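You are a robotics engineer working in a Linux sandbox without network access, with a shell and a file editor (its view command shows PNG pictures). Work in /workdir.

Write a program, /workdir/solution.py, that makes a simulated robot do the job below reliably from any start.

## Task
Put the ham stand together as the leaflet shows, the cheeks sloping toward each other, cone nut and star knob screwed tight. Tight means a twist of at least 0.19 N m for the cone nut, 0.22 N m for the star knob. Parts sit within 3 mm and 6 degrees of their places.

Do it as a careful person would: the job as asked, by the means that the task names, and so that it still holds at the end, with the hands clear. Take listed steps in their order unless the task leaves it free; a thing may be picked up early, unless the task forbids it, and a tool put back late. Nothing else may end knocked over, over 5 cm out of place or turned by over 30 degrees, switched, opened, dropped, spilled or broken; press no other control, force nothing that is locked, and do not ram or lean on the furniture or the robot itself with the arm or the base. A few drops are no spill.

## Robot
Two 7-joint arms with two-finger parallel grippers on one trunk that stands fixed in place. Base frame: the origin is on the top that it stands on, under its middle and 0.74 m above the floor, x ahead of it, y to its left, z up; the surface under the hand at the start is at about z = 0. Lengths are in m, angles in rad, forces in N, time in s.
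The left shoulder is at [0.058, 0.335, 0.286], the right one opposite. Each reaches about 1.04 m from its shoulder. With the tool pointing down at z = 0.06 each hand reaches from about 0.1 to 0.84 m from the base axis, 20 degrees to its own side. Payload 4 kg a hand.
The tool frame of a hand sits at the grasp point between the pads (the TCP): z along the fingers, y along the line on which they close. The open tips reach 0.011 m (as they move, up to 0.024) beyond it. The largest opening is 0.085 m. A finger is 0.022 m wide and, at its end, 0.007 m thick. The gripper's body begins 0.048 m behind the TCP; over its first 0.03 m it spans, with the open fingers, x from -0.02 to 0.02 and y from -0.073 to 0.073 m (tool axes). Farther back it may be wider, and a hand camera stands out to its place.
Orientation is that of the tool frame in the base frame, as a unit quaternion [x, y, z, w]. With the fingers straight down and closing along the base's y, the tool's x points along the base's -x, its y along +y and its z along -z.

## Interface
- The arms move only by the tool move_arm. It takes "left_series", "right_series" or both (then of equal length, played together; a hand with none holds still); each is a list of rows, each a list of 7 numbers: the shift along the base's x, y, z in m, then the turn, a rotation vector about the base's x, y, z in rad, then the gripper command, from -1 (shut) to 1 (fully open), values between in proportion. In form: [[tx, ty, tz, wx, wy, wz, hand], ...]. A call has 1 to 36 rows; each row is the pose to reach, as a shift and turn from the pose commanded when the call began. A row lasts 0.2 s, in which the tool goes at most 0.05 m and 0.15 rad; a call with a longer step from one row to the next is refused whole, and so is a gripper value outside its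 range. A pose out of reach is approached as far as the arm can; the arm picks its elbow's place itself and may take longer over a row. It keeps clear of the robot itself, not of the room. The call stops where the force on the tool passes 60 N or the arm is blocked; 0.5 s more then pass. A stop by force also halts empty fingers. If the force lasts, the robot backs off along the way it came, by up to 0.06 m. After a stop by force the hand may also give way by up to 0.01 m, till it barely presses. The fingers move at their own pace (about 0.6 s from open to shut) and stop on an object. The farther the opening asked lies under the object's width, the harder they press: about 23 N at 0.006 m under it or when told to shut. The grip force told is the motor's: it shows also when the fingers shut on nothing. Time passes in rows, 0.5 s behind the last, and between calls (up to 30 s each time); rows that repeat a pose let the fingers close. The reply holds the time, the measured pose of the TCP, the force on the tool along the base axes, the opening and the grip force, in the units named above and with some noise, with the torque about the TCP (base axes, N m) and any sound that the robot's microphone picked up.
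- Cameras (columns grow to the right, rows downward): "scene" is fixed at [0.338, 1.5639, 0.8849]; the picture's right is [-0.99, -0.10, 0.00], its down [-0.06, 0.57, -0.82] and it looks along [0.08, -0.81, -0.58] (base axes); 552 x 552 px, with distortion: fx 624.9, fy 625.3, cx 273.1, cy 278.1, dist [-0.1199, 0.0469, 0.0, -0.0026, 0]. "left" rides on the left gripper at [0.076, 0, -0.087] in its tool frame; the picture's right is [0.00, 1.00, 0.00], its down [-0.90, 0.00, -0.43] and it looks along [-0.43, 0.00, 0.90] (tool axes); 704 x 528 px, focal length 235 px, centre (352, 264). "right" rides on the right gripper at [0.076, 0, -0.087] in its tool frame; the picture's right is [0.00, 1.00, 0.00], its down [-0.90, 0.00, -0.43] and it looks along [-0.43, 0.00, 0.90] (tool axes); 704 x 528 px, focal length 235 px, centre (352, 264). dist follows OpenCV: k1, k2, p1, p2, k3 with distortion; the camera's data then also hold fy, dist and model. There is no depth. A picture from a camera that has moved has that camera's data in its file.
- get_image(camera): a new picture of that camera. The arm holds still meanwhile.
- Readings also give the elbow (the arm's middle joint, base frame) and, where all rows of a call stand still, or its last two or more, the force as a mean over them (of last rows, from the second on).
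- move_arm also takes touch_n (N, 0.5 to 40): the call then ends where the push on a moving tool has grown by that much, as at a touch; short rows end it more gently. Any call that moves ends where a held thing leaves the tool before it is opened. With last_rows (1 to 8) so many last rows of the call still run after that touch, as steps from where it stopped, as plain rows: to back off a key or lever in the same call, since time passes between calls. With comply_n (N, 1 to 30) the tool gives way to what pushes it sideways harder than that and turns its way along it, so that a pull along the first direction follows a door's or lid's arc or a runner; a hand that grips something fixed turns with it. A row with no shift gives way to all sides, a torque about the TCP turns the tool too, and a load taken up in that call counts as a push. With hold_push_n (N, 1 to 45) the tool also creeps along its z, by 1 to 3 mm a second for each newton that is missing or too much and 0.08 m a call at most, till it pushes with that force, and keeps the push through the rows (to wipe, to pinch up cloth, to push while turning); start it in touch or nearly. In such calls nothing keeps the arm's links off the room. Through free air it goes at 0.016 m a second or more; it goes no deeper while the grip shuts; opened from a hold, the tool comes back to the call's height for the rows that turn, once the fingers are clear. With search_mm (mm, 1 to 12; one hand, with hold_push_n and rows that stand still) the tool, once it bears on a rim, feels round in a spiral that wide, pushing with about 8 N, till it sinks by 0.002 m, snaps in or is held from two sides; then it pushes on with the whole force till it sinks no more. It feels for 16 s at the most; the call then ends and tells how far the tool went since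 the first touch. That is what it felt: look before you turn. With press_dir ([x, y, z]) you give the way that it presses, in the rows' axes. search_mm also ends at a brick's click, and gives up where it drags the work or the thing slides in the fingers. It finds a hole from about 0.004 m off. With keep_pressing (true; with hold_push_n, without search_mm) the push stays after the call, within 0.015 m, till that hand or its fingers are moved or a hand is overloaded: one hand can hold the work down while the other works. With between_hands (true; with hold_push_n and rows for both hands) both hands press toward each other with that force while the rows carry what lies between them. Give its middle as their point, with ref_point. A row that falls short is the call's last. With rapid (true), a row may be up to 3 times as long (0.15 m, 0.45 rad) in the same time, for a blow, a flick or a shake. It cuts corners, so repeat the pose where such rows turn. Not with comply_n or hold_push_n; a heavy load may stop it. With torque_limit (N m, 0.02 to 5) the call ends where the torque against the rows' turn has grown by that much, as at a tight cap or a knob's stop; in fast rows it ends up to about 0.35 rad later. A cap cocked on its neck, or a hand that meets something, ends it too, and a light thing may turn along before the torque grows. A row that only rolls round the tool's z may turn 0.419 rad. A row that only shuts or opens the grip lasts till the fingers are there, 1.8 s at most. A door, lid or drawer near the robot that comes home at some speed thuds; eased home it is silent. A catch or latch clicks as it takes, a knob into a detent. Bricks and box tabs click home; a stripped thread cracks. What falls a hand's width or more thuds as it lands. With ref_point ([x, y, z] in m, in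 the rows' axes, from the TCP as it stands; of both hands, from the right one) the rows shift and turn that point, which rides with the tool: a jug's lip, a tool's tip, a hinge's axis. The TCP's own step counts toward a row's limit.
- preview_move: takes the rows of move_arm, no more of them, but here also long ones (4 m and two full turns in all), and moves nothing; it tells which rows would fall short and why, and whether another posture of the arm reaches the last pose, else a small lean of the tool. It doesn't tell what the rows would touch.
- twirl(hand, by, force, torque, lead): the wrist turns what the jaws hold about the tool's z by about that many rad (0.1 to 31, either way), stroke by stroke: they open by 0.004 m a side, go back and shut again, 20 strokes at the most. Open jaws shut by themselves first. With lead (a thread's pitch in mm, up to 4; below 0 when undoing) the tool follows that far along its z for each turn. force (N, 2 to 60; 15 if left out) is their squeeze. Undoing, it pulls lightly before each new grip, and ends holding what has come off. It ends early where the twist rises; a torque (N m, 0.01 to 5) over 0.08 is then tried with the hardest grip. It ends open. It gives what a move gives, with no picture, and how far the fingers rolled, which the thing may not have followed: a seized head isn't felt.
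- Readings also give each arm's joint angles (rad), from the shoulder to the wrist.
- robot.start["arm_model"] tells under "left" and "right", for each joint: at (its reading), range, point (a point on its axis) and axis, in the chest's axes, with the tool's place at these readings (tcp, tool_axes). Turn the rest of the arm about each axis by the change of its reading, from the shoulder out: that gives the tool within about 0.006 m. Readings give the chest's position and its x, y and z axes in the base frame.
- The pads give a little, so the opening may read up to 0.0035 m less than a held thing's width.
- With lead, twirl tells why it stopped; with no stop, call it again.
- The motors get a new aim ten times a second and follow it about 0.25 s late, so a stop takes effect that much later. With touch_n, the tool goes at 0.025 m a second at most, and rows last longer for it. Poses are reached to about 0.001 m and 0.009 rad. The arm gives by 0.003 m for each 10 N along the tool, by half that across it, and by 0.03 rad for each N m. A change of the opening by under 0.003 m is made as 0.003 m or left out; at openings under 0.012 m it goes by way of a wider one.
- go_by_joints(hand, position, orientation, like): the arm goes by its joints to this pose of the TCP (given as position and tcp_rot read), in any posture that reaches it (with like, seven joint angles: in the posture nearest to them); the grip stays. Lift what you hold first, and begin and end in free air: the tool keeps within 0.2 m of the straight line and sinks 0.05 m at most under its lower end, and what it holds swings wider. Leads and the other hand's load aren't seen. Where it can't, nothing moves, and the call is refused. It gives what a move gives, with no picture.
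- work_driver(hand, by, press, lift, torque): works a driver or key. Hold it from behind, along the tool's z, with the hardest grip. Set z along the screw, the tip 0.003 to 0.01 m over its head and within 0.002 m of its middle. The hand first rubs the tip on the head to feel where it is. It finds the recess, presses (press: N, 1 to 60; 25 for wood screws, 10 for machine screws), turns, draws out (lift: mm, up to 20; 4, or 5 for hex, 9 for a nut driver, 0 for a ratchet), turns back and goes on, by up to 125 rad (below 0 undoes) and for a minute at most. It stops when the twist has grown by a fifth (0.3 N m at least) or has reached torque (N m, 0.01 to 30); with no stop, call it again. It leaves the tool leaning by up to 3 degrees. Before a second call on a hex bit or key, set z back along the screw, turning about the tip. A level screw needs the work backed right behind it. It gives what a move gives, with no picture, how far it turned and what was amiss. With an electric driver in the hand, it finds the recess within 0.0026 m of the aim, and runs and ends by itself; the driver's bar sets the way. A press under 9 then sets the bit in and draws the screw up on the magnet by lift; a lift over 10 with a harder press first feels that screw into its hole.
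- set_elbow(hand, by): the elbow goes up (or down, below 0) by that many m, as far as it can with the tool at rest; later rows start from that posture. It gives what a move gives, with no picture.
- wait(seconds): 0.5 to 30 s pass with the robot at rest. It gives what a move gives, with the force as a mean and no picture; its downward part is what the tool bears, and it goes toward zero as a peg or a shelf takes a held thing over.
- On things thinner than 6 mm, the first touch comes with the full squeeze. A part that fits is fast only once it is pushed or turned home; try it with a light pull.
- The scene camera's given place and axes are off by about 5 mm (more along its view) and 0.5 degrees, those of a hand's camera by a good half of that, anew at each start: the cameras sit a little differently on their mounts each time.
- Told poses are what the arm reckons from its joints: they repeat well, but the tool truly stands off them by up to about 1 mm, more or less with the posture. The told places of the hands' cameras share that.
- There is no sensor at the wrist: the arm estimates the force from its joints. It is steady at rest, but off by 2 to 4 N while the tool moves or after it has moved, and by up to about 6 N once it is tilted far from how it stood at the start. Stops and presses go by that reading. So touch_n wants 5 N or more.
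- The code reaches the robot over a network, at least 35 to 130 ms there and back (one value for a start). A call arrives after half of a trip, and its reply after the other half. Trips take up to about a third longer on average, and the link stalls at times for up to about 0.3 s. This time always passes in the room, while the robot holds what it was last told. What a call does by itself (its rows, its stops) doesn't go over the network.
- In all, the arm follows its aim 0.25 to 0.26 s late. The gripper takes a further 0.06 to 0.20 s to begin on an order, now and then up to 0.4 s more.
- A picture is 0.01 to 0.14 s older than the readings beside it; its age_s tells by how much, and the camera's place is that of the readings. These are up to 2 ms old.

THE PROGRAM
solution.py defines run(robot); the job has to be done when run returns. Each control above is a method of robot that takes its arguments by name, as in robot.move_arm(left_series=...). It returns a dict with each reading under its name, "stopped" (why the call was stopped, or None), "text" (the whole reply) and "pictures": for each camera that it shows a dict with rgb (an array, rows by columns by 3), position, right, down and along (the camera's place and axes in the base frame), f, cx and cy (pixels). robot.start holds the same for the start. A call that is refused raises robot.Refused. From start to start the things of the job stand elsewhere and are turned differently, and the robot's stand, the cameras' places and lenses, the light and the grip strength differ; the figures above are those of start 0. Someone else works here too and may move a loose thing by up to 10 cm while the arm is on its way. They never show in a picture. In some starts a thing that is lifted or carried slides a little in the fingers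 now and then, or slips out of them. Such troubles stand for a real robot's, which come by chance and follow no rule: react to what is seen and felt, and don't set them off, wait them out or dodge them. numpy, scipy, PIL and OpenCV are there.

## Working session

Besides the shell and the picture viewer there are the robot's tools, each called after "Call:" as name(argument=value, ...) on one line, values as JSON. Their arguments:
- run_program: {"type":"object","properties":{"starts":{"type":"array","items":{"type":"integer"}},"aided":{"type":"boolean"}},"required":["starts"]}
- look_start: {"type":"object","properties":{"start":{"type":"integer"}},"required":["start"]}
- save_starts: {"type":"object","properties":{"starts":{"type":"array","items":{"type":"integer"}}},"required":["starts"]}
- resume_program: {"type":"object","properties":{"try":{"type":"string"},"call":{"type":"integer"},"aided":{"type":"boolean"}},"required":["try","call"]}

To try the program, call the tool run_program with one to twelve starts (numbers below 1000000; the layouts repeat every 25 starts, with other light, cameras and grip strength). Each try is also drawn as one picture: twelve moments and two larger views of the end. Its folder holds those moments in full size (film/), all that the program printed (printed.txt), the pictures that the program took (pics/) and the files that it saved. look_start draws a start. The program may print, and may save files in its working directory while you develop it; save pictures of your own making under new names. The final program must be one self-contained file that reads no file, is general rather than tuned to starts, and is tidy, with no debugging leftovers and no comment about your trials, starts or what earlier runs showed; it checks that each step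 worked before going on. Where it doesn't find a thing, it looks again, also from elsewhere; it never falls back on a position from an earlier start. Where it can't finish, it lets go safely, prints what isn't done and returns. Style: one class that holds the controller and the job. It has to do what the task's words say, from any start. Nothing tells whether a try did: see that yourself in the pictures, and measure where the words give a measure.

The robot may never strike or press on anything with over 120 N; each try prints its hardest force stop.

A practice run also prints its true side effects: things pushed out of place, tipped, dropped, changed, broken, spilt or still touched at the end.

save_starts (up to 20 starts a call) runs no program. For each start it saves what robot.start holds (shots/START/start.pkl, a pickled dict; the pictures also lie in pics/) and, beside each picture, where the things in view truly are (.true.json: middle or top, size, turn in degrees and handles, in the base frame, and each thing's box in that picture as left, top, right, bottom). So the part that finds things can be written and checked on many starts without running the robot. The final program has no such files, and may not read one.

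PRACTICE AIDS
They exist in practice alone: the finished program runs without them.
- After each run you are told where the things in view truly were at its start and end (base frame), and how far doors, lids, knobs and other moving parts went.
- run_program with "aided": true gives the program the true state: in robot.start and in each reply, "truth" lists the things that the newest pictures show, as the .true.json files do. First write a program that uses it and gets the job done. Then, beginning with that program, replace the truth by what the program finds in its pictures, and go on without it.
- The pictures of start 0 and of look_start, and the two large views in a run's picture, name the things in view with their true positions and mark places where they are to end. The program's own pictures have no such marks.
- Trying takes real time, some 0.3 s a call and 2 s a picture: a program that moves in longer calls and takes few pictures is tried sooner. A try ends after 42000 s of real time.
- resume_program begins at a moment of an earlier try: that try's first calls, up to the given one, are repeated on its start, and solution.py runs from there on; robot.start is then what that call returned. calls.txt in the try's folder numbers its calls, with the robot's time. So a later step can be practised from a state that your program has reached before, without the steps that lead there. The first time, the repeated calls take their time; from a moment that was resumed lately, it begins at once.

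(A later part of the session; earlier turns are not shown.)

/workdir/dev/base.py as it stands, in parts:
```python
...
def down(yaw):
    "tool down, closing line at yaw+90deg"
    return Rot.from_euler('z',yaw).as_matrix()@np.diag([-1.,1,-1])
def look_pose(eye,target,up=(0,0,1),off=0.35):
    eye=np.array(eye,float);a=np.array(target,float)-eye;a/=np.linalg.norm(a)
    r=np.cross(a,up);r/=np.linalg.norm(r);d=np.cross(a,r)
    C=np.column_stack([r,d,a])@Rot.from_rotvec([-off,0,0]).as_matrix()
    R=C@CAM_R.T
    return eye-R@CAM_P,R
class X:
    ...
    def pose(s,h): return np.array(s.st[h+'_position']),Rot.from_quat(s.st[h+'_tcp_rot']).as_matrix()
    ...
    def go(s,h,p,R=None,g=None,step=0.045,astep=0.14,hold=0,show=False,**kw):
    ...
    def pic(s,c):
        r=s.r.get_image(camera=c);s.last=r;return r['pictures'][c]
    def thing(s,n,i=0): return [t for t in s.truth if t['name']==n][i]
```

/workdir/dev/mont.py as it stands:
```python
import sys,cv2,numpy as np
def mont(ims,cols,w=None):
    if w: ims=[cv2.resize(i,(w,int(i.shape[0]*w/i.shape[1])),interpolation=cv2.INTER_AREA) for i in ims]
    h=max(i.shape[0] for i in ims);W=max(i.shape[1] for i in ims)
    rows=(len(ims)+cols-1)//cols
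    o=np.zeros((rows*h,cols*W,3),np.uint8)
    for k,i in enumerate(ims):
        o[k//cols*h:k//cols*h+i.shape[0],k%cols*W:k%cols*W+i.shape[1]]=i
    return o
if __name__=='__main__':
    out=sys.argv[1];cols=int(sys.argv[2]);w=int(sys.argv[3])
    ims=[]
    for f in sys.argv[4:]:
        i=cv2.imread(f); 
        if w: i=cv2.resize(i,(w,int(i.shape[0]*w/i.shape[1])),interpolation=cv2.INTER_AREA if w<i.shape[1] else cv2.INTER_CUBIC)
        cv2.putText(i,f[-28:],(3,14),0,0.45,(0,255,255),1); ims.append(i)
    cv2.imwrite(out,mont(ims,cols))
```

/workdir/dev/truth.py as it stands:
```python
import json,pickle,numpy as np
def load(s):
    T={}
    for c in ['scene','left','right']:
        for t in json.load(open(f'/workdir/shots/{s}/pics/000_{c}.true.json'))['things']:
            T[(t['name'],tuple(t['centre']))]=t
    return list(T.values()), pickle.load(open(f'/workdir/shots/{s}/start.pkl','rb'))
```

View /workdir/v/a.png

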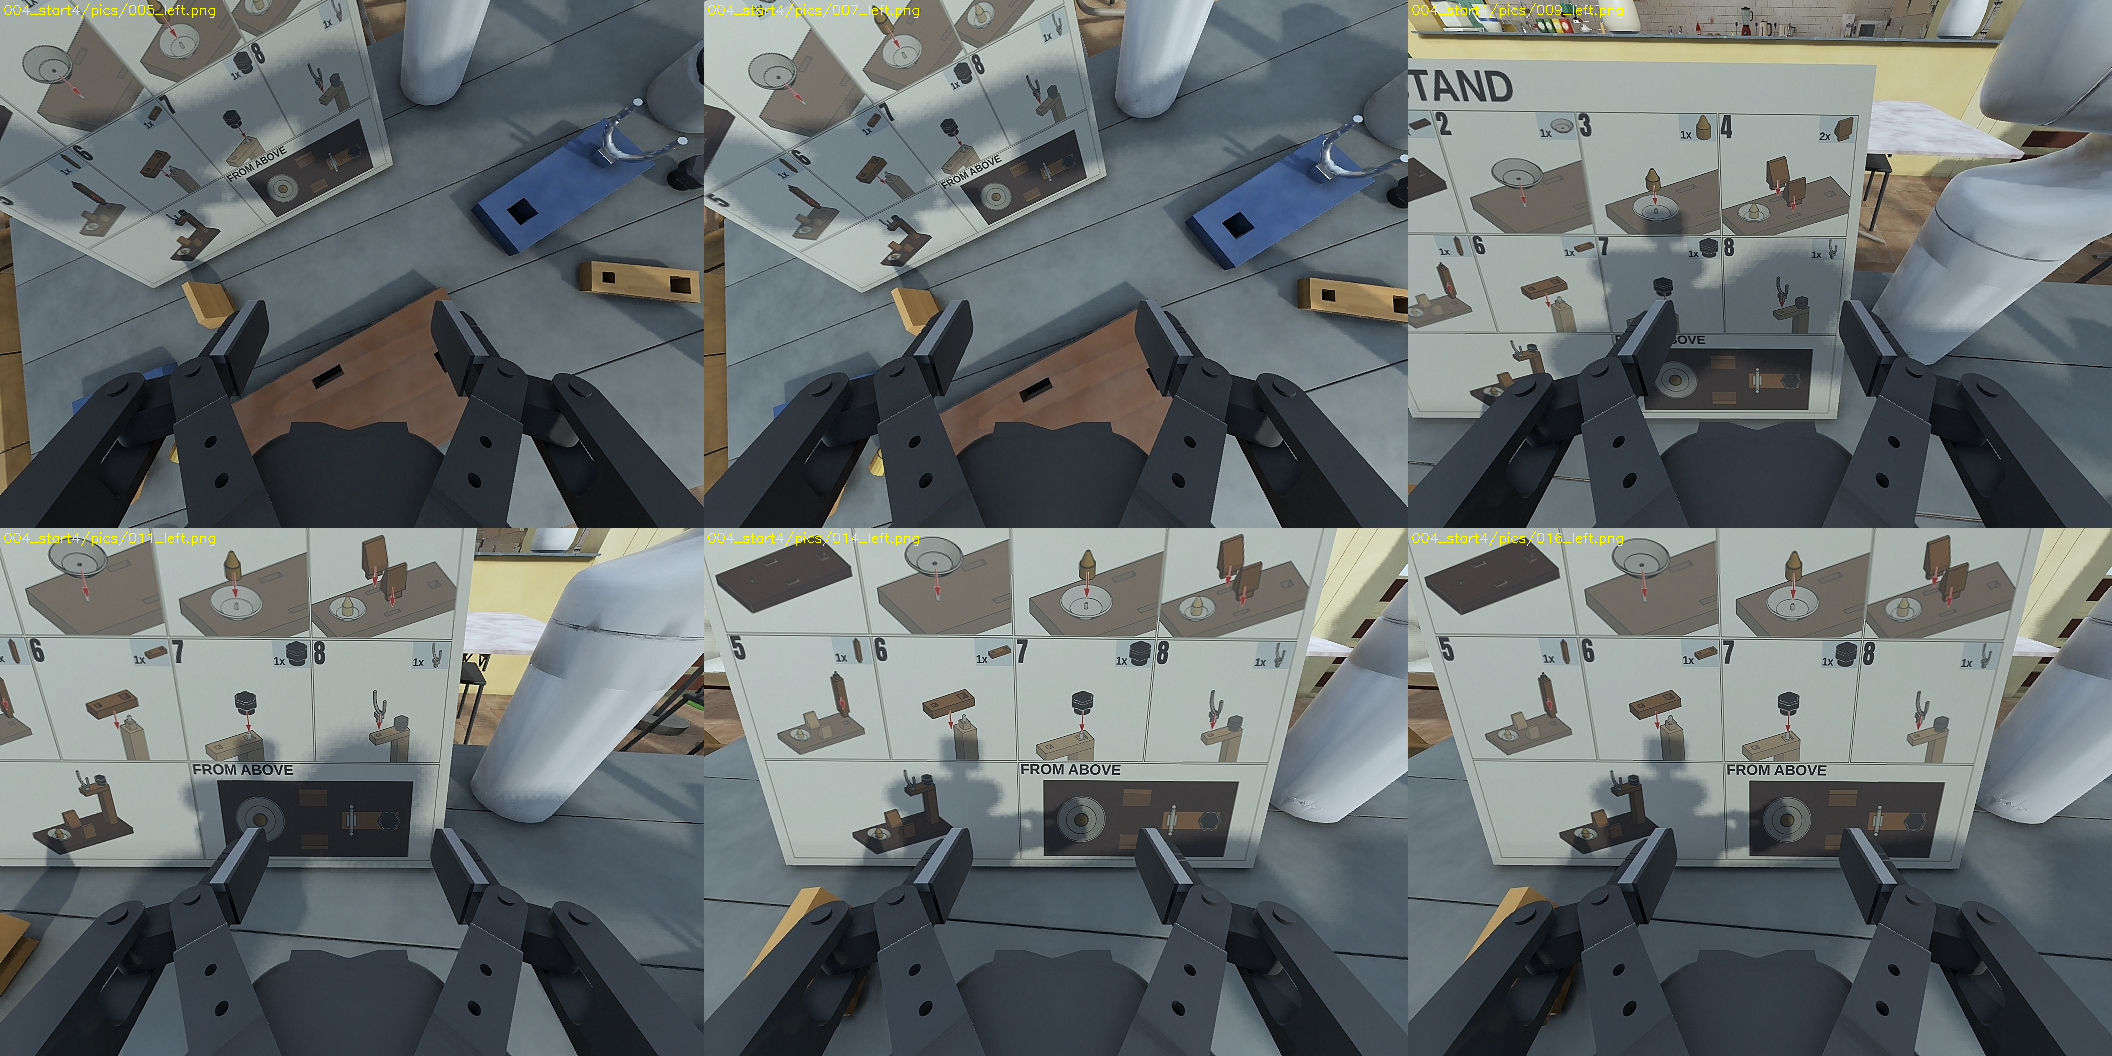

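```bash
cd /workdir; python3 -c "
import cv2
i=cv2.imread('runs/004_start4/pics/014_left.png')[0:345,0:620]
cv2.imwrite('v/a.png',cv2.resize(i,None,fx=3,fy=3,interpolation=cv2.INTER_CUBIC))"
```

```text
(no output)
```

View /workdir/v/a.png

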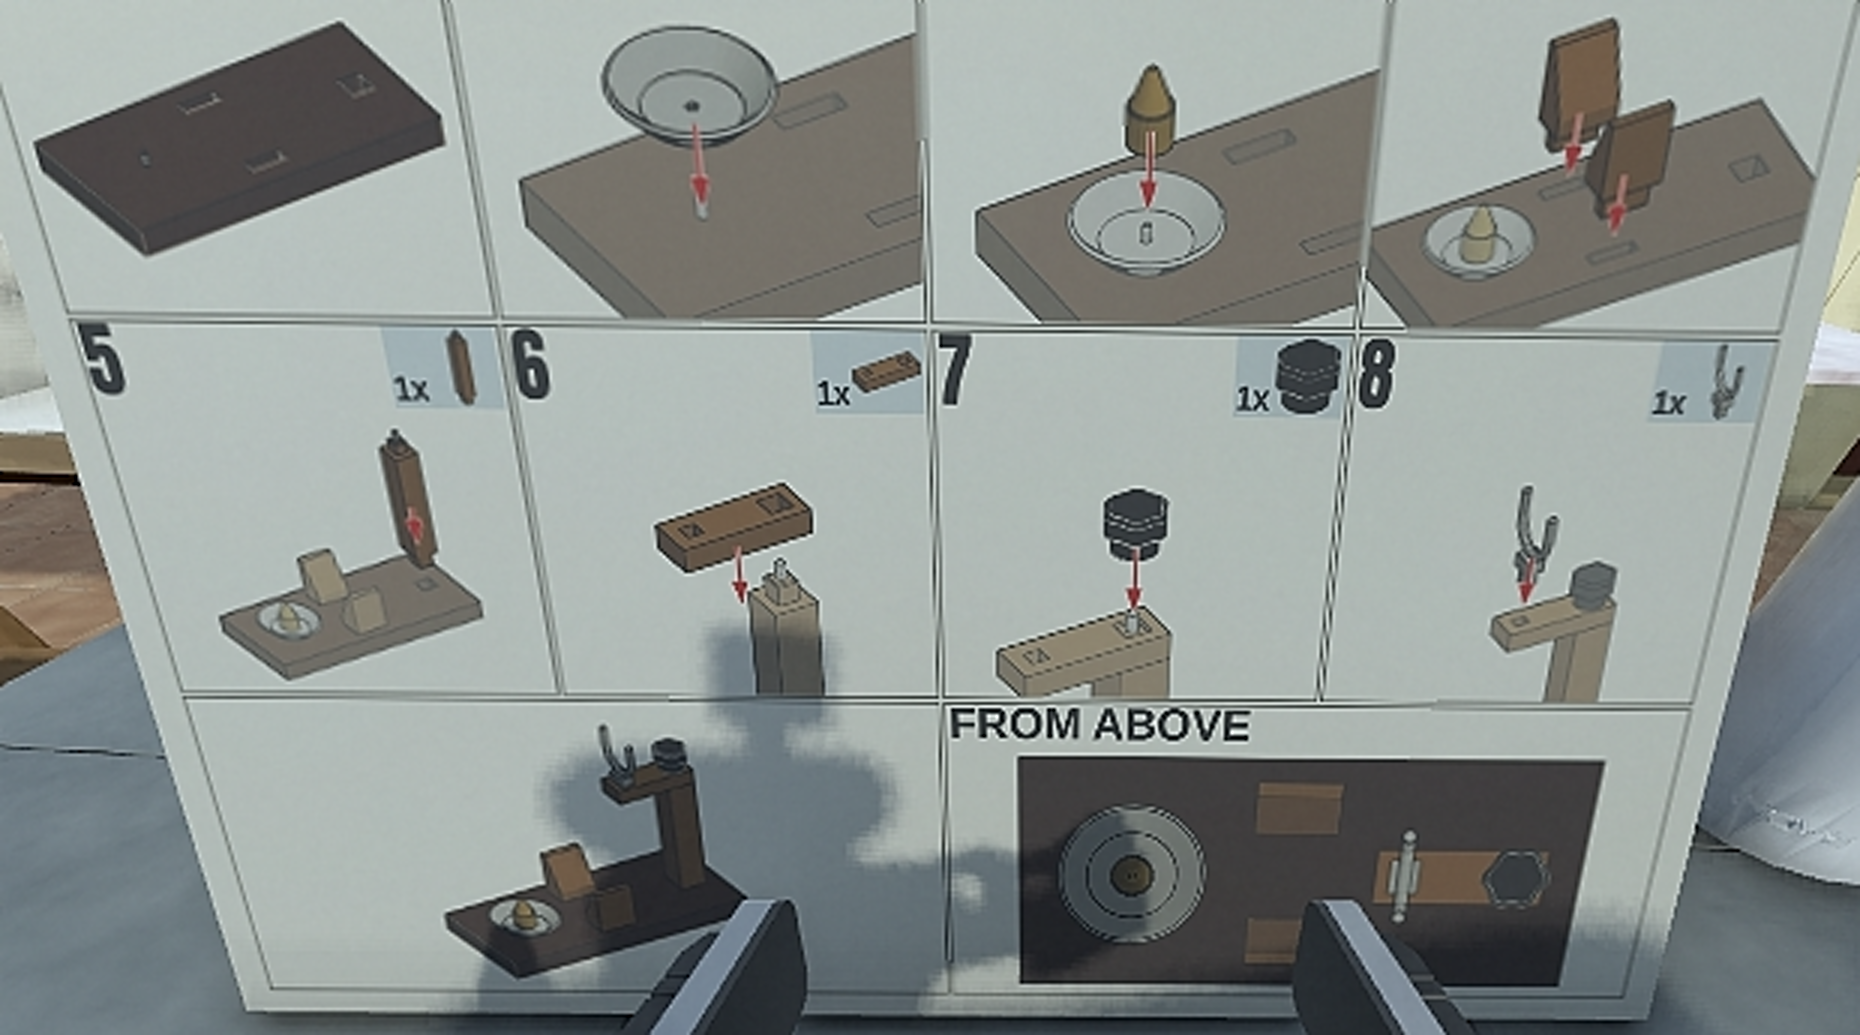

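```bash
cd /workdir
cat > dev/e1.py <<'E'
def run(robot):
    x=X(robot);out=[]
    def shot(h,name,tg,az,el,d):
        az=np.radians(az);el=np.radians(el);tg=np.array(tg,float)
        eye=tg+d*np.array([np.cos(el)*np.cos(az),np.cos(el)*np.sin(az),np.sin(el)])
        p,R=look_pose(eye,tg,up=(-np.cos(az),-np.sin(az),.3),off=0.3)
        p0,R0=x.cmd[h]
        x.go(h,[p0[0],p0[1],max(p0[2],p[2],.0)+.08])
        x.go(h,p+[0,0,.08],R)
        r=x.go(h,p,R,touch_n=None) if 0 else x.go(h,p,R)
        im=x.pic(h);out.append((name,h,im,x.pose(h)));print(name,az,el,p)
    x.go('right',[0.42,-0.46,0.5])
    h='left'
    T=lambda n,i=0:np.array(x.thing(n,i)['centre'])
    x.go(h,[0.37,0,0.4])
    shot(h,'post',T('stand post')+[0,0,.08],100,60,.17)
    shot(h,'post',T('stand post')+[0,0,.08],90,25,.17)
    shot(h,'post',T('stand post')+[0,0,.08],45,25,.17)
    x.go(h,[0.35,0.25,0.35],down(0))
    x.go(h,[0.35,0.0,0.35],down(0))
    shot(h,'arm',T('stand arm'),180,85,.14)
    shot(h,'arm',T('stand arm'),90,70,.14)
    x.go(h,[0.35,0.0,0.3],down(np.pi/2))
    x.go(h,[0.35,0.0,0.3],down(np.pi*.9))
    shot(h,'hoof',T('hoof rest')+[0,0,.01],0,60,.16)
    shot(h,'hoof',T('hoof rest')+[0,0,.01],-33,50,.16)
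    shot(h,'knob',T('star knob'),20,60,.14)
    pickle.dump(out,open('e1.pkl','wb'))
E
cat dev/base.py dev/e1.py > solution.py
```

```text
(no output)
```

Call:
run_program(starts=[4], aided=true)

```text
start 4: the program ran to its end; ended at 59 s after 38 calls; force stops 0; side effects: none; picture: runs/005_start4/film.png
truly, at the start (base frame, m): ham stand board middle [0.543, -0.251, 0.02], turned 143.0 degrees; stand post middle [0.319, 0.148, 0.1], turned 98.0 degrees; stand arm middle [0.263, -0.002, 0.009], turned 106.0 degrees; hoof rest middle [0.136, -0.088, 0.049], turned 147.0 degrees; side cheek middle [0.504, -0.477, 0.039], turned 56.0 degrees; side cheek middle [0.749, -0.48, 0.039], turned -171.0 degrees; steel dish middle [0.845, -0.377, 0.008], turned -105.0 degrees; cone nut middle [0.684, -0.436, 0.014], turned 178.0 degrees; star knob middle [0.114, 0.017, 0.014], turned -59.0 degrees; leaflet middle [0.31, -0.539, 0.133], turned 139.0 degrees; parts block middle [0.182, -0.118, 0.013], turned 147.0 degrees; cheek holder middle [0.686, -0.545, 0.013], turned 135.0 degrees
truly, at the end (base frame, m): ham stand board middle [0.543, -0.251, 0.02], turned 143.0 degrees; stand post middle [0.319, 0.147, 0.1], turned 100.0 degrees; stand arm middle [0.263, -0.002, 0.009], turned 106.0 degrees; hoof rest middle [0.136, -0.088, 0.049], turned 147.0 degrees; side cheek middle [0.504, -0.477, 0.039], turned 56.0 degrees; side cheek middle [0.749, -0.48, 0.039], turned -171.0 degrees; steel dish middle [0.845, -0.377, 0.008], turned -105.0 degrees; cone nut middle [0.684, -0.436, 0.014], turned 178.0 degrees; star knob middle [0.114, 0.017, 0.014], turned -59.0 degrees; parts block middle [0.182, -0.118, 0.013], turned 147.0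 degrees; leaflet middle [0.31, -0.539, 0.133], turned 139.0 degrees
post 1.7453292519943295 1.0471975511965976 [0.30319429 0.23763865 0.21185857]
post 1.5707963267948966 0.4363323129985824 [0.319      0.24083375 0.15388924]
post 0.7853981633974483 0.4363323129985824 [0.38464338 0.21364338 0.15388924]
arm 3.141592653589793 1.4835298641951802 [ 0.19658522 -0.002       0.04645517]
arm 1.5707963267948966 1.2217304763960306 [0.263      0.07184586 0.02798951]
hoof 0.0 1.0471975511965976 [ 0.22202147 -0.088       0.08219832]
hoof -0.5759586531581288 0.8726646259971648 [ 0.21042611 -0.13633288  0.06690841]
knob 0.3490658503988659 1.0471975511965976 [0.18543682 0.04300087 0.01987781]
```

```bash
cd /workdir; ls runs/005_start4 runs/005_start4/pics; python3 dev/mont.py v/a.png 3 0 $(ls runs/005_start4/pics/*_left.png | tail -n +2)
```

```text
runs/005_start4:
calls.txt
e1.pkl
film
film.png
pics
printed.txt
solution.py

runs/005_start4/pics:
000_left.json
000_left.png
000_right.json
000_right.png
000_scene.json
000_scene.png
007_left.json
007_left.png
012_left.json
012_left.png
016_left.json
016_left.png
024_left.json
024_left.png
029_left.json
029_left.png
037_left.json
037_left.png
041_left.json
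041_left.png
046_left.json
046_left.png
```

View /workdir/v/a.png

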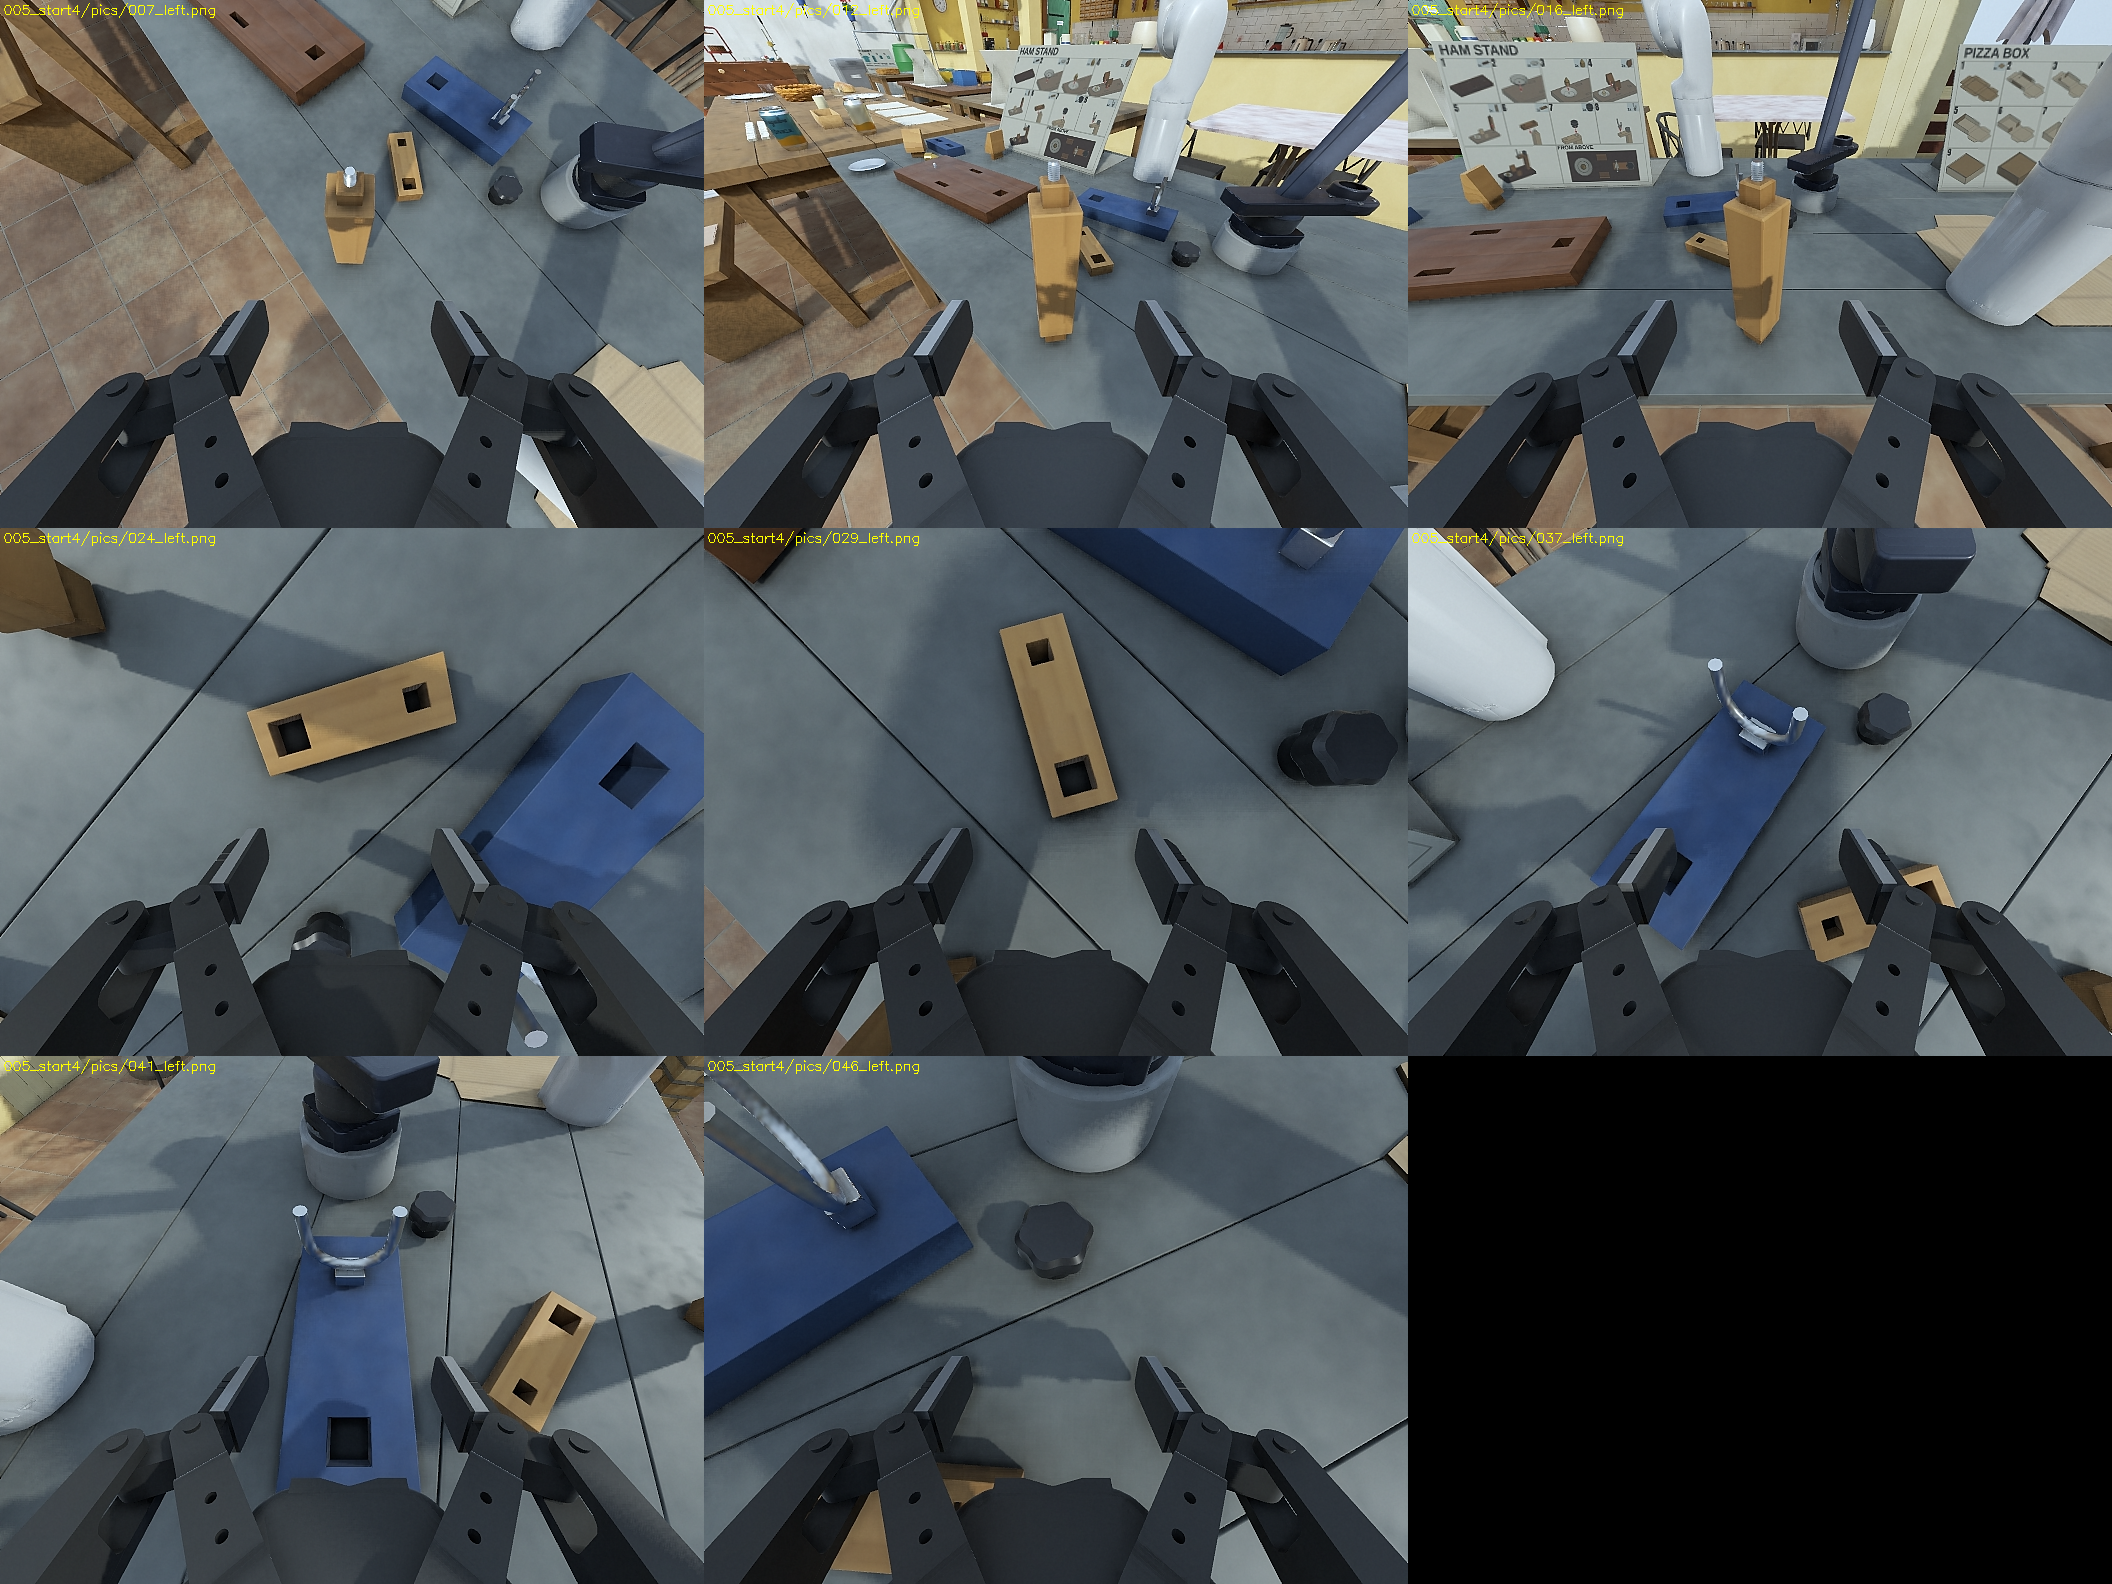

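```bash
cd /workdir; cat > dev/e1.py <<'E'
def run(robot):
    x=X(robot);out=[]
    def shot(h,name,tg,az,el,d,off=0.3):
        az=np.radians(az);el=np.radians(el);tg=np.array(tg,float)
        eye=tg+d*np.array([np.cos(el)*np.cos(az),np.cos(el)*np.sin(az),np.sin(el)])
        p,R=look_pose(eye,tg,up=(-np.cos(az),-np.sin(az),.3),off=off)
        p0,R0=x.cmd[h]
        x.go(h,[p0[0],p0[1],max(p0[2],.2)])
        x.go(h,[p[0],p[1],max(p[2],.2)],R)
        r=x.go(h,p,R)
        im=x.pic(h);out.append((name,h,im,x.pose(h)));print(name,az,el,p)
    h='left'
    T=lambda n,i=0:np.array(x.thing(n,i)['centre'])
    shot(h,'dish',T('steel dish'),180,80,.15,0.2)
    shot(h,'dish',T('steel dish'),150,45,.16,0.0)
    shot(h,'dish',T('steel dish'),150,35,.2,-0.1)
    c=T('side cheek',1)
    shot(h,'cheek',c,180,75,.17,0.2)
    shot(h,'cheek',c,189,35,.17,0.)
    shot(h,'cheek',c,140,35,.17,0.)
    shot(h,'cheek',c,99,35,.17,0.)
    c=T('cone nut')
    shot(h,'nut',c,180,80,.13,0.1)
    shot(h,'nut',c,100,70,.13,0.1)
    b=T('ham stand board')+[0,0,.02]
    shot(h,'board',b,136,75,.22,0.1)
    shot(h,'board',b+np.array([.07,.07,0]),136,45,.17,0.)
    shot(h,'board',b+np.array([.07,.07,0]),90,65,.15,0.1)
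    pickle.dump(out,open('e1.pkl','wb'))
E
cat dev/base.py dev/e1.py > solution.py
```

```text
(no output)
```

Call:
run_program(starts=[0], aided=true)

```text
start 0: the program ran to its end; ended at 32 s after 48 calls; force stops 0; side effects: none; picture: runs/006_start0/film.png
truly, at the start (base frame, m): ham stand board middle [0.445, 0.381, 0.02], turned -134.0 degrees; stand post middle [0.259, 0.25, 0.1], turned -168.0 degrees; stand arm middle [0.288, 0.487, 0.009], turned 53.0 degrees; hoof rest middle [0.218, 0.082, 0.049], turned -142.0 degrees; side cheek middle [0.774, 0.659, 0.039], turned 82.0 degrees; side cheek middle [0.662, 0.736, 0.039], turned 99.0 degrees; steel dish middle [0.497, 0.684, 0.008], turned 43.0 degrees; cone nut middle [0.744, 0.413, 0.014], turned -173.0 degrees; star knob middle [0.102, 0.049, 0.014], turned 161.0 degrees; cheek holder middle [0.651, 0.58, 0.013], turned -135.0 degrees; leaflet middle [0.579, 0.158, 0.133], turned -130.0 degrees; parts block middle [0.261, 0.116, 0.013], turned -142.0 degrees
truly, at the end (base frame, m): ham stand board middle [0.445, 0.381, 0.02], turned -134.0 degrees; stand post middle [0.259, 0.25, 0.1], turned -168.0 degrees; stand arm middle [0.288, 0.487, 0.009], turned 53.0 degrees; hoof rest middle [0.218, 0.082, 0.049], turned -142.0 degrees; side cheek middle [0.774, 0.659, 0.039], turned 82.0 degrees; side cheek middle [0.662, 0.736, 0.039], turned 99.0 degrees; steel dish middle [0.497, 0.684, 0.008], turned 43.0 degrees; cone nut middle [0.744, 0.413, 0.014], turned -173.0 degrees; star knob middle [0.102, 0.049, 0.014], turned 161.0 degrees; cheek holder middle [0.651, 0.58, 0.013], turned -135.0 degrees; leaflet middle [0.579, 0.158, 0.133], turned -130.0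 degrees; parts block middle [0.261, 0.116, 0.013], turned -142.0 degrees
  ! left None [ 0.0055 -0.0378  0.0225]
  ! left None [ 0.0033 -0.0376  0.174 ]
dish 3.141592653589793 1.3962634015954636 [0.43667959 0.684      0.04539953]
  ! left None [-0.0085 -0.065   0.0191]
  ! left None [-0.0099 -0.064   0.1948]
dish 2.6179938779914944 0.7853981633974483 [0.44783005 0.71238829 0.0202956 ]
  ! left None [ 0.0113 -0.076   0.0141]
  ! left None [ 0.0088 -0.0737  0.1643]
dish 2.6179938779914944 0.6108652381980153 [0.4257758  0.72512131 0.04092931]
  ! left None [-0.1594 -0.0844  0.005 ]
  ! left None [-0.1592 -0.0843  0.1134]
cheek 3.141592653589793 1.3089969389957472 [0.59347317 0.736      0.09031846]
  ! left None [-0.1625 -0.0736  0.0033]
  ! left None [-0.1626 -0.073   0.1542]
cheek 3.2986722862692828 0.6108652381980153 [0.59657489 0.72563768 0.04698542]
  ! left None [-0.1768 -0.1256  0.0011]
  ! left None [-0.1758 -0.1244  0.1516]
cheek 2.443460952792061 0.6108652381980153 [0.61125673 0.77857866 0.04698542]
  ! left None [-0.2164 -0.147   0.0003]
  ! left None [-0.2154 -0.1458  0.1512]
cheek 1.7278759594743862 0.6108652381980153 [0.65163768 0.80142511 0.04698542]
  ! left None [-0.2622  0.2414 -0.0003]
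  ! left None [-0.2619  0.2395  0.1693]
nut 3.141592653589793 1.3962634015954636 [0.69833757 0.413      0.02883292]
  ! left None [-0.298   0.1906 -0.0006]
  ! left None [-0.2952  0.1878  0.1754]
nut 1.7453292519943295 1.2217304763960306 [0.735744   0.45982212 0.02067837]
  ! left None [ 4.400e-02  2.129e-01 -1.000e-04]
  ! left None [0.0379 0.1946 0.0561]
board 2.3736477827122884 1.3089969389957472 [0.39459215 0.4296783  0.13773005]
  ! left None [-0.0378  0.1292 -0.0005]
  ! left None [-0.0371  0.1219  0.1323]
board 2.3736477827122884 0.7853981633974483 [0.46907185 0.4953523  0.05936666]
  ! left None [-0.0846  0.1097 -0.0003]
  ! left None [-0.0782  0.0983  0.1242]
board 1.5707963267948966 1.1344640137963142 [0.515      0.50739793 0.06063535]
```

```bash
cd /workdir; cat runs/006_start0/printed.txt | grep '!'; python3 - <<'E'
import pickle,cv2,sys
sys.path.insert(0,'dev')
from mont import mont
o=pickle.load(open('runs/006_start0/e1.pkl','rb'))
cv2.imwrite('v/a.png',mont([cv2.resize(e[2]['rgb'][60:340,190:520,::-1],None,fx=1.5,fy=1.5,interpolation=cv2.INTER_CUBIC) for e in o],4))
E
```

```text
  ! left None [ 0.0055 -0.0378  0.0225]
  ! left None [ 0.0033 -0.0376  0.174 ]
  ! left None [-0.0085 -0.065   0.0191]
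  ! left None [-0.0099 -0.064   0.1948]
  ! left None [ 0.0113 -0.076   0.0141]
  ! left None [ 0.0088 -0.0737  0.1643]
  ! left None [-0.1594 -0.0844  0.005 ]
  ! left None [-0.1592 -0.0843  0.1134]
  ! left None [-0.1625 -0.0736  0.0033]
  ! left None [-0.1626 -0.073   0.1542]
  ! left None [-0.1768 -0.1256  0.0011]
  ! left None [-0.1758 -0.1244  0.1516]
  ! left None [-0.2164 -0.147   0.0003]
  ! left None [-0.2154 -0.1458  0.1512]
  ! left None [-0.2622  0.2414 -0.0003]
  ! left None [-0.2619  0.2395  0.1693]
  ! left None [-0.298   0.1906 -0.0006]
  ! left None [-0.2952  0.1878  0.1754]
  ! left None [ 4.400e-02  2.129e-01 -1.000e-04]
  ! left None [0.0379 0.1946 0.0561]
  ! left None [-0.0378  0.1292 -0.0005]
  ! left None [-0.0371  0.1219  0.1323]
  ! left None [-0.0846  0.1097 -0.0003]
  ! left None [-0.0782  0.0983  0.1242]
```

View /workdir/v/a.png

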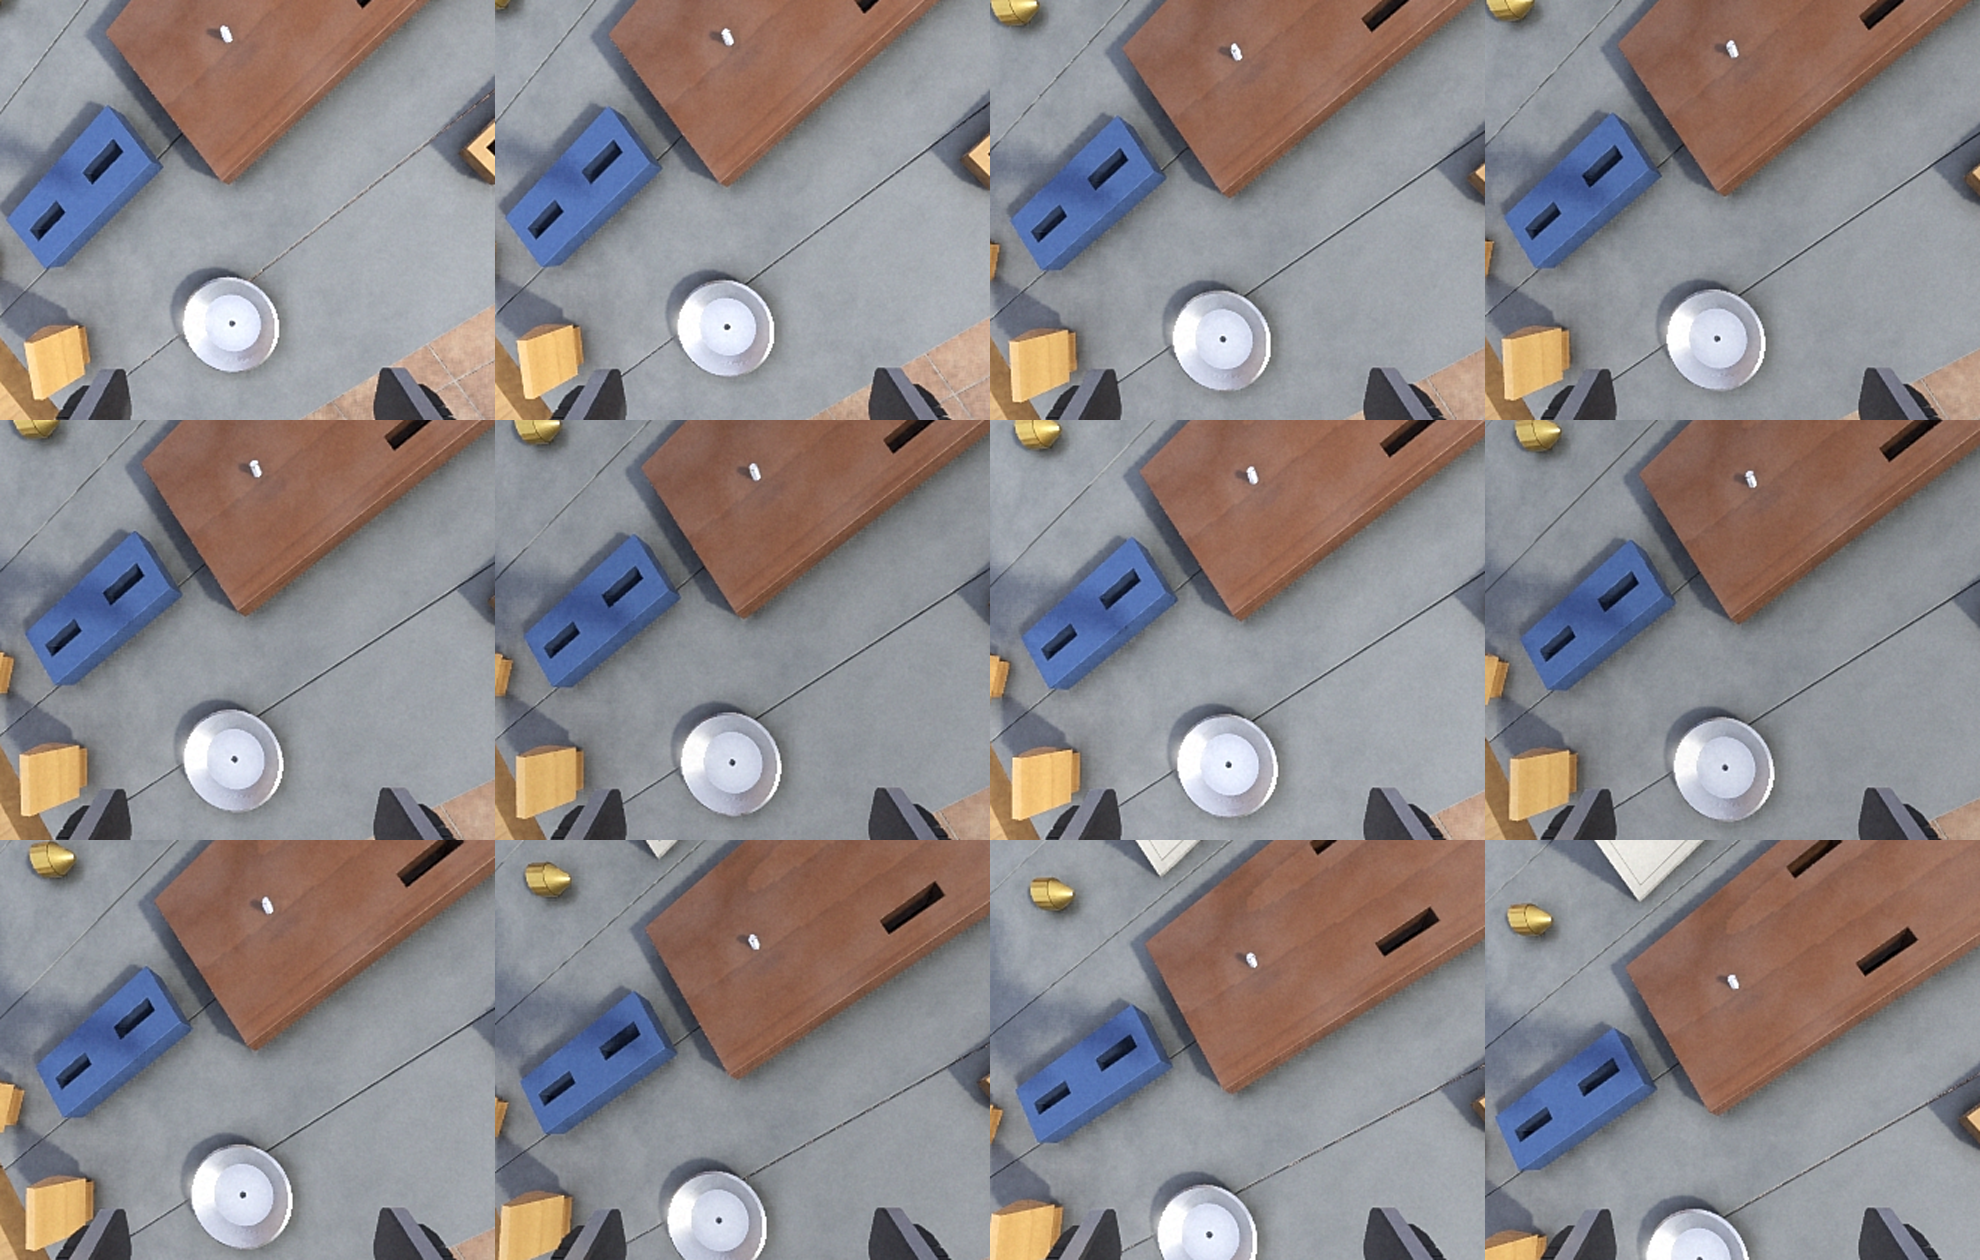

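```bash
cd /workdir; cat >> dev/base.py <<'E'
SH={'left':np.array([.06,.33,.286]),'right':np.array([.06,-.33,.286])}
LT=0.3095
def to_polar(h,p,R):
    w=p-LT*R[:,2]-SH[h];az=np.arctan2(w[1],w[0])
    L=Rot.from_euler('z',-az).as_matrix()@R
    z=L[:,2];ax=np.cross([0,0,-1],z);s=np.linalg.norm(ax);sw=ax/(s+1e-12)*np.arctan2(s,-z[2])
    x=(Rot.from_rotvec(-sw).as_matrix()@L)[:,0]
    return np.array([az,np.hypot(w[0],w[1]),w[2],sw[0],sw[1],np.arctan2(x[1],x[0])])
def from_polar(h,c):
    R=Rot.from_euler('z',c[0]).as_matrix()@Rot.from_rotvec([c[3],c[4],0]).as_matrix()@Rot.from_euler('z',c[5]).as_matrix()@np.diag([1.,-1,-1])
    return SH[h]+[c[1]*np.cos(c[0]),c[1]*np.sin(c[0]),c[2]]+LT*R[:,2],R
def follow(s,h,poses,**kw):
    for i in range(0,len(poses),36):
        p0,R0=s.cmd[h]
        rows=[[float(v) for v in(*(p-p0),*Rot.from_matrix(R@R0.T).as_rotvec(),s.g[h])] for p,R in poses[i:i+36]]
        s.st=s.r.move_arm(**{h+'_series':rows},**kw);s.cmd[h]=poses[i:i+36][-1]
        pm,Rm=s.pose(h)
        if s.st['stopped'] or np.linalg.norm(pm-s.cmd[h][0])>0.012:
            print('  !',s.st['text']);s.cmd[h]=(pm,Rm);return s.st
    return s.st
def gp(s,h,p,R,**kw):
    a=to_polar(h,*s.cmd[h]);b=to_polar(h,np.array(p,float),R)
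    for n in range(1,200):
        P=[from_polar(h,a+(b-a)*k/n) for k in range(n+1)]
        if all(np.linalg.norm(u[0]-v[0])<.045 and Rot.from_matrix(u[1]@v[1].T).magnitude()<.14 for u,v in zip(P,P[1:])):break
    i=0
    while i<n:
        j=min(n,i+20);follow(s,h,P[i+1:j+1],**kw);i=j
    print('gp',h,np.round(b,2),s.st[h+'_joint angles'],s.st[h+'_elbow'],np.round(s.pose(h)[0]-p,4))
    return s.st
X.gp=gp;X.follow=follow
E
cat > dev/e1.py <<'E'
def run(robot):
    x=X(robot);out=[]
    def shot(h,name,tg,az,el,d,off=0.3,flip=False):
        az=np.radians(az);el=np.radians(el);tg=np.array(tg,float)
        eye=tg+d*np.array([np.cos(el)*np.cos(az),np.cos(el)*np.sin(az),np.sin(el)])
        p,R=look_pose(eye,tg,up=np.array((-np.cos(az),-np.sin(az),.3))*(-1 if flip else 1),off=off)
        p0,R0=x.cmd[h]
        x.go(h,[p0[0],p0[1],max(p0[2],.14)])
        x.gp(h,[p[0],p[1],max(p[2],.14)],R)
        r=x.go(h,p,R,hold=2)
        im=x.pic(h);out.append((name,h,im,x.pose(h)));print(name,az,el,p)
    h='left'
    T=lambda n,i=0:np.array(x.thing(n,i)['centre'])
    x.gp(h,[0.5,0.6,0.25],down(np.pi+.5))
    shot(h,'dish',T('steel dish'),210,85,.15,0.2)
    shot(h,'dish',T('steel dish'),150,45,.17,0.0)
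    shot(h,'dish',T('steel dish'),180,30,.24,-0.1)
    c=T('side cheek',1)
    shot(h,'cheek',c,210,75,.17,0.2)
    shot(h,'cheek',c,189,35,.17,0.)
    shot(h,'cheek',c,150,35,.17,0.)
    shot(h,'cheek',c,260,35,.17,0.)
    c=T('cone nut')
    shot(h,'nut',c,180,70,.13,0.1)
    shot(h,'nut',c,120,65,.13,0.1)
    b=T('ham stand board')+[0,0,.02]
    shot(h,'board',b,136,75,.22,0.1)
    shot(h,'board',b+np.array([.07,.07,0]),136,45,.17,0.)
    shot(h,'board',b+np.array([.07,.07,0]),90,65,.15,0.1)
    x.go(h,x.cmd[h][0]+[0,0,.3])
    x.gp(h,[0.45,0.3,0.38],down(np.pi))
    x.go('right',[0.37,-0.1,0.45])
    p,R=look_pose([0.45,-0.02,0.5],[0.45,0.3,0.5],off=0.2)
    x.gp('right',p,R)
    for yaw,g in((np.pi,1),(np.pi/2,1),(np.pi/2,-1),(np.pi*1.5,0)):
        x.g[h]=g
        x.gp(h,[0.45,0.3,0.38],down(yaw));x.go(h,[0.45,0.3,0.38],hold=5)
        im=x.pic('right');out.append(('hand','right',im,x.pose(h)))
    pickle.dump(out,open('e1.pkl','wb'))
E
cat dev/base.py dev/e1.py > solution.py
```

```text
(no output)
```

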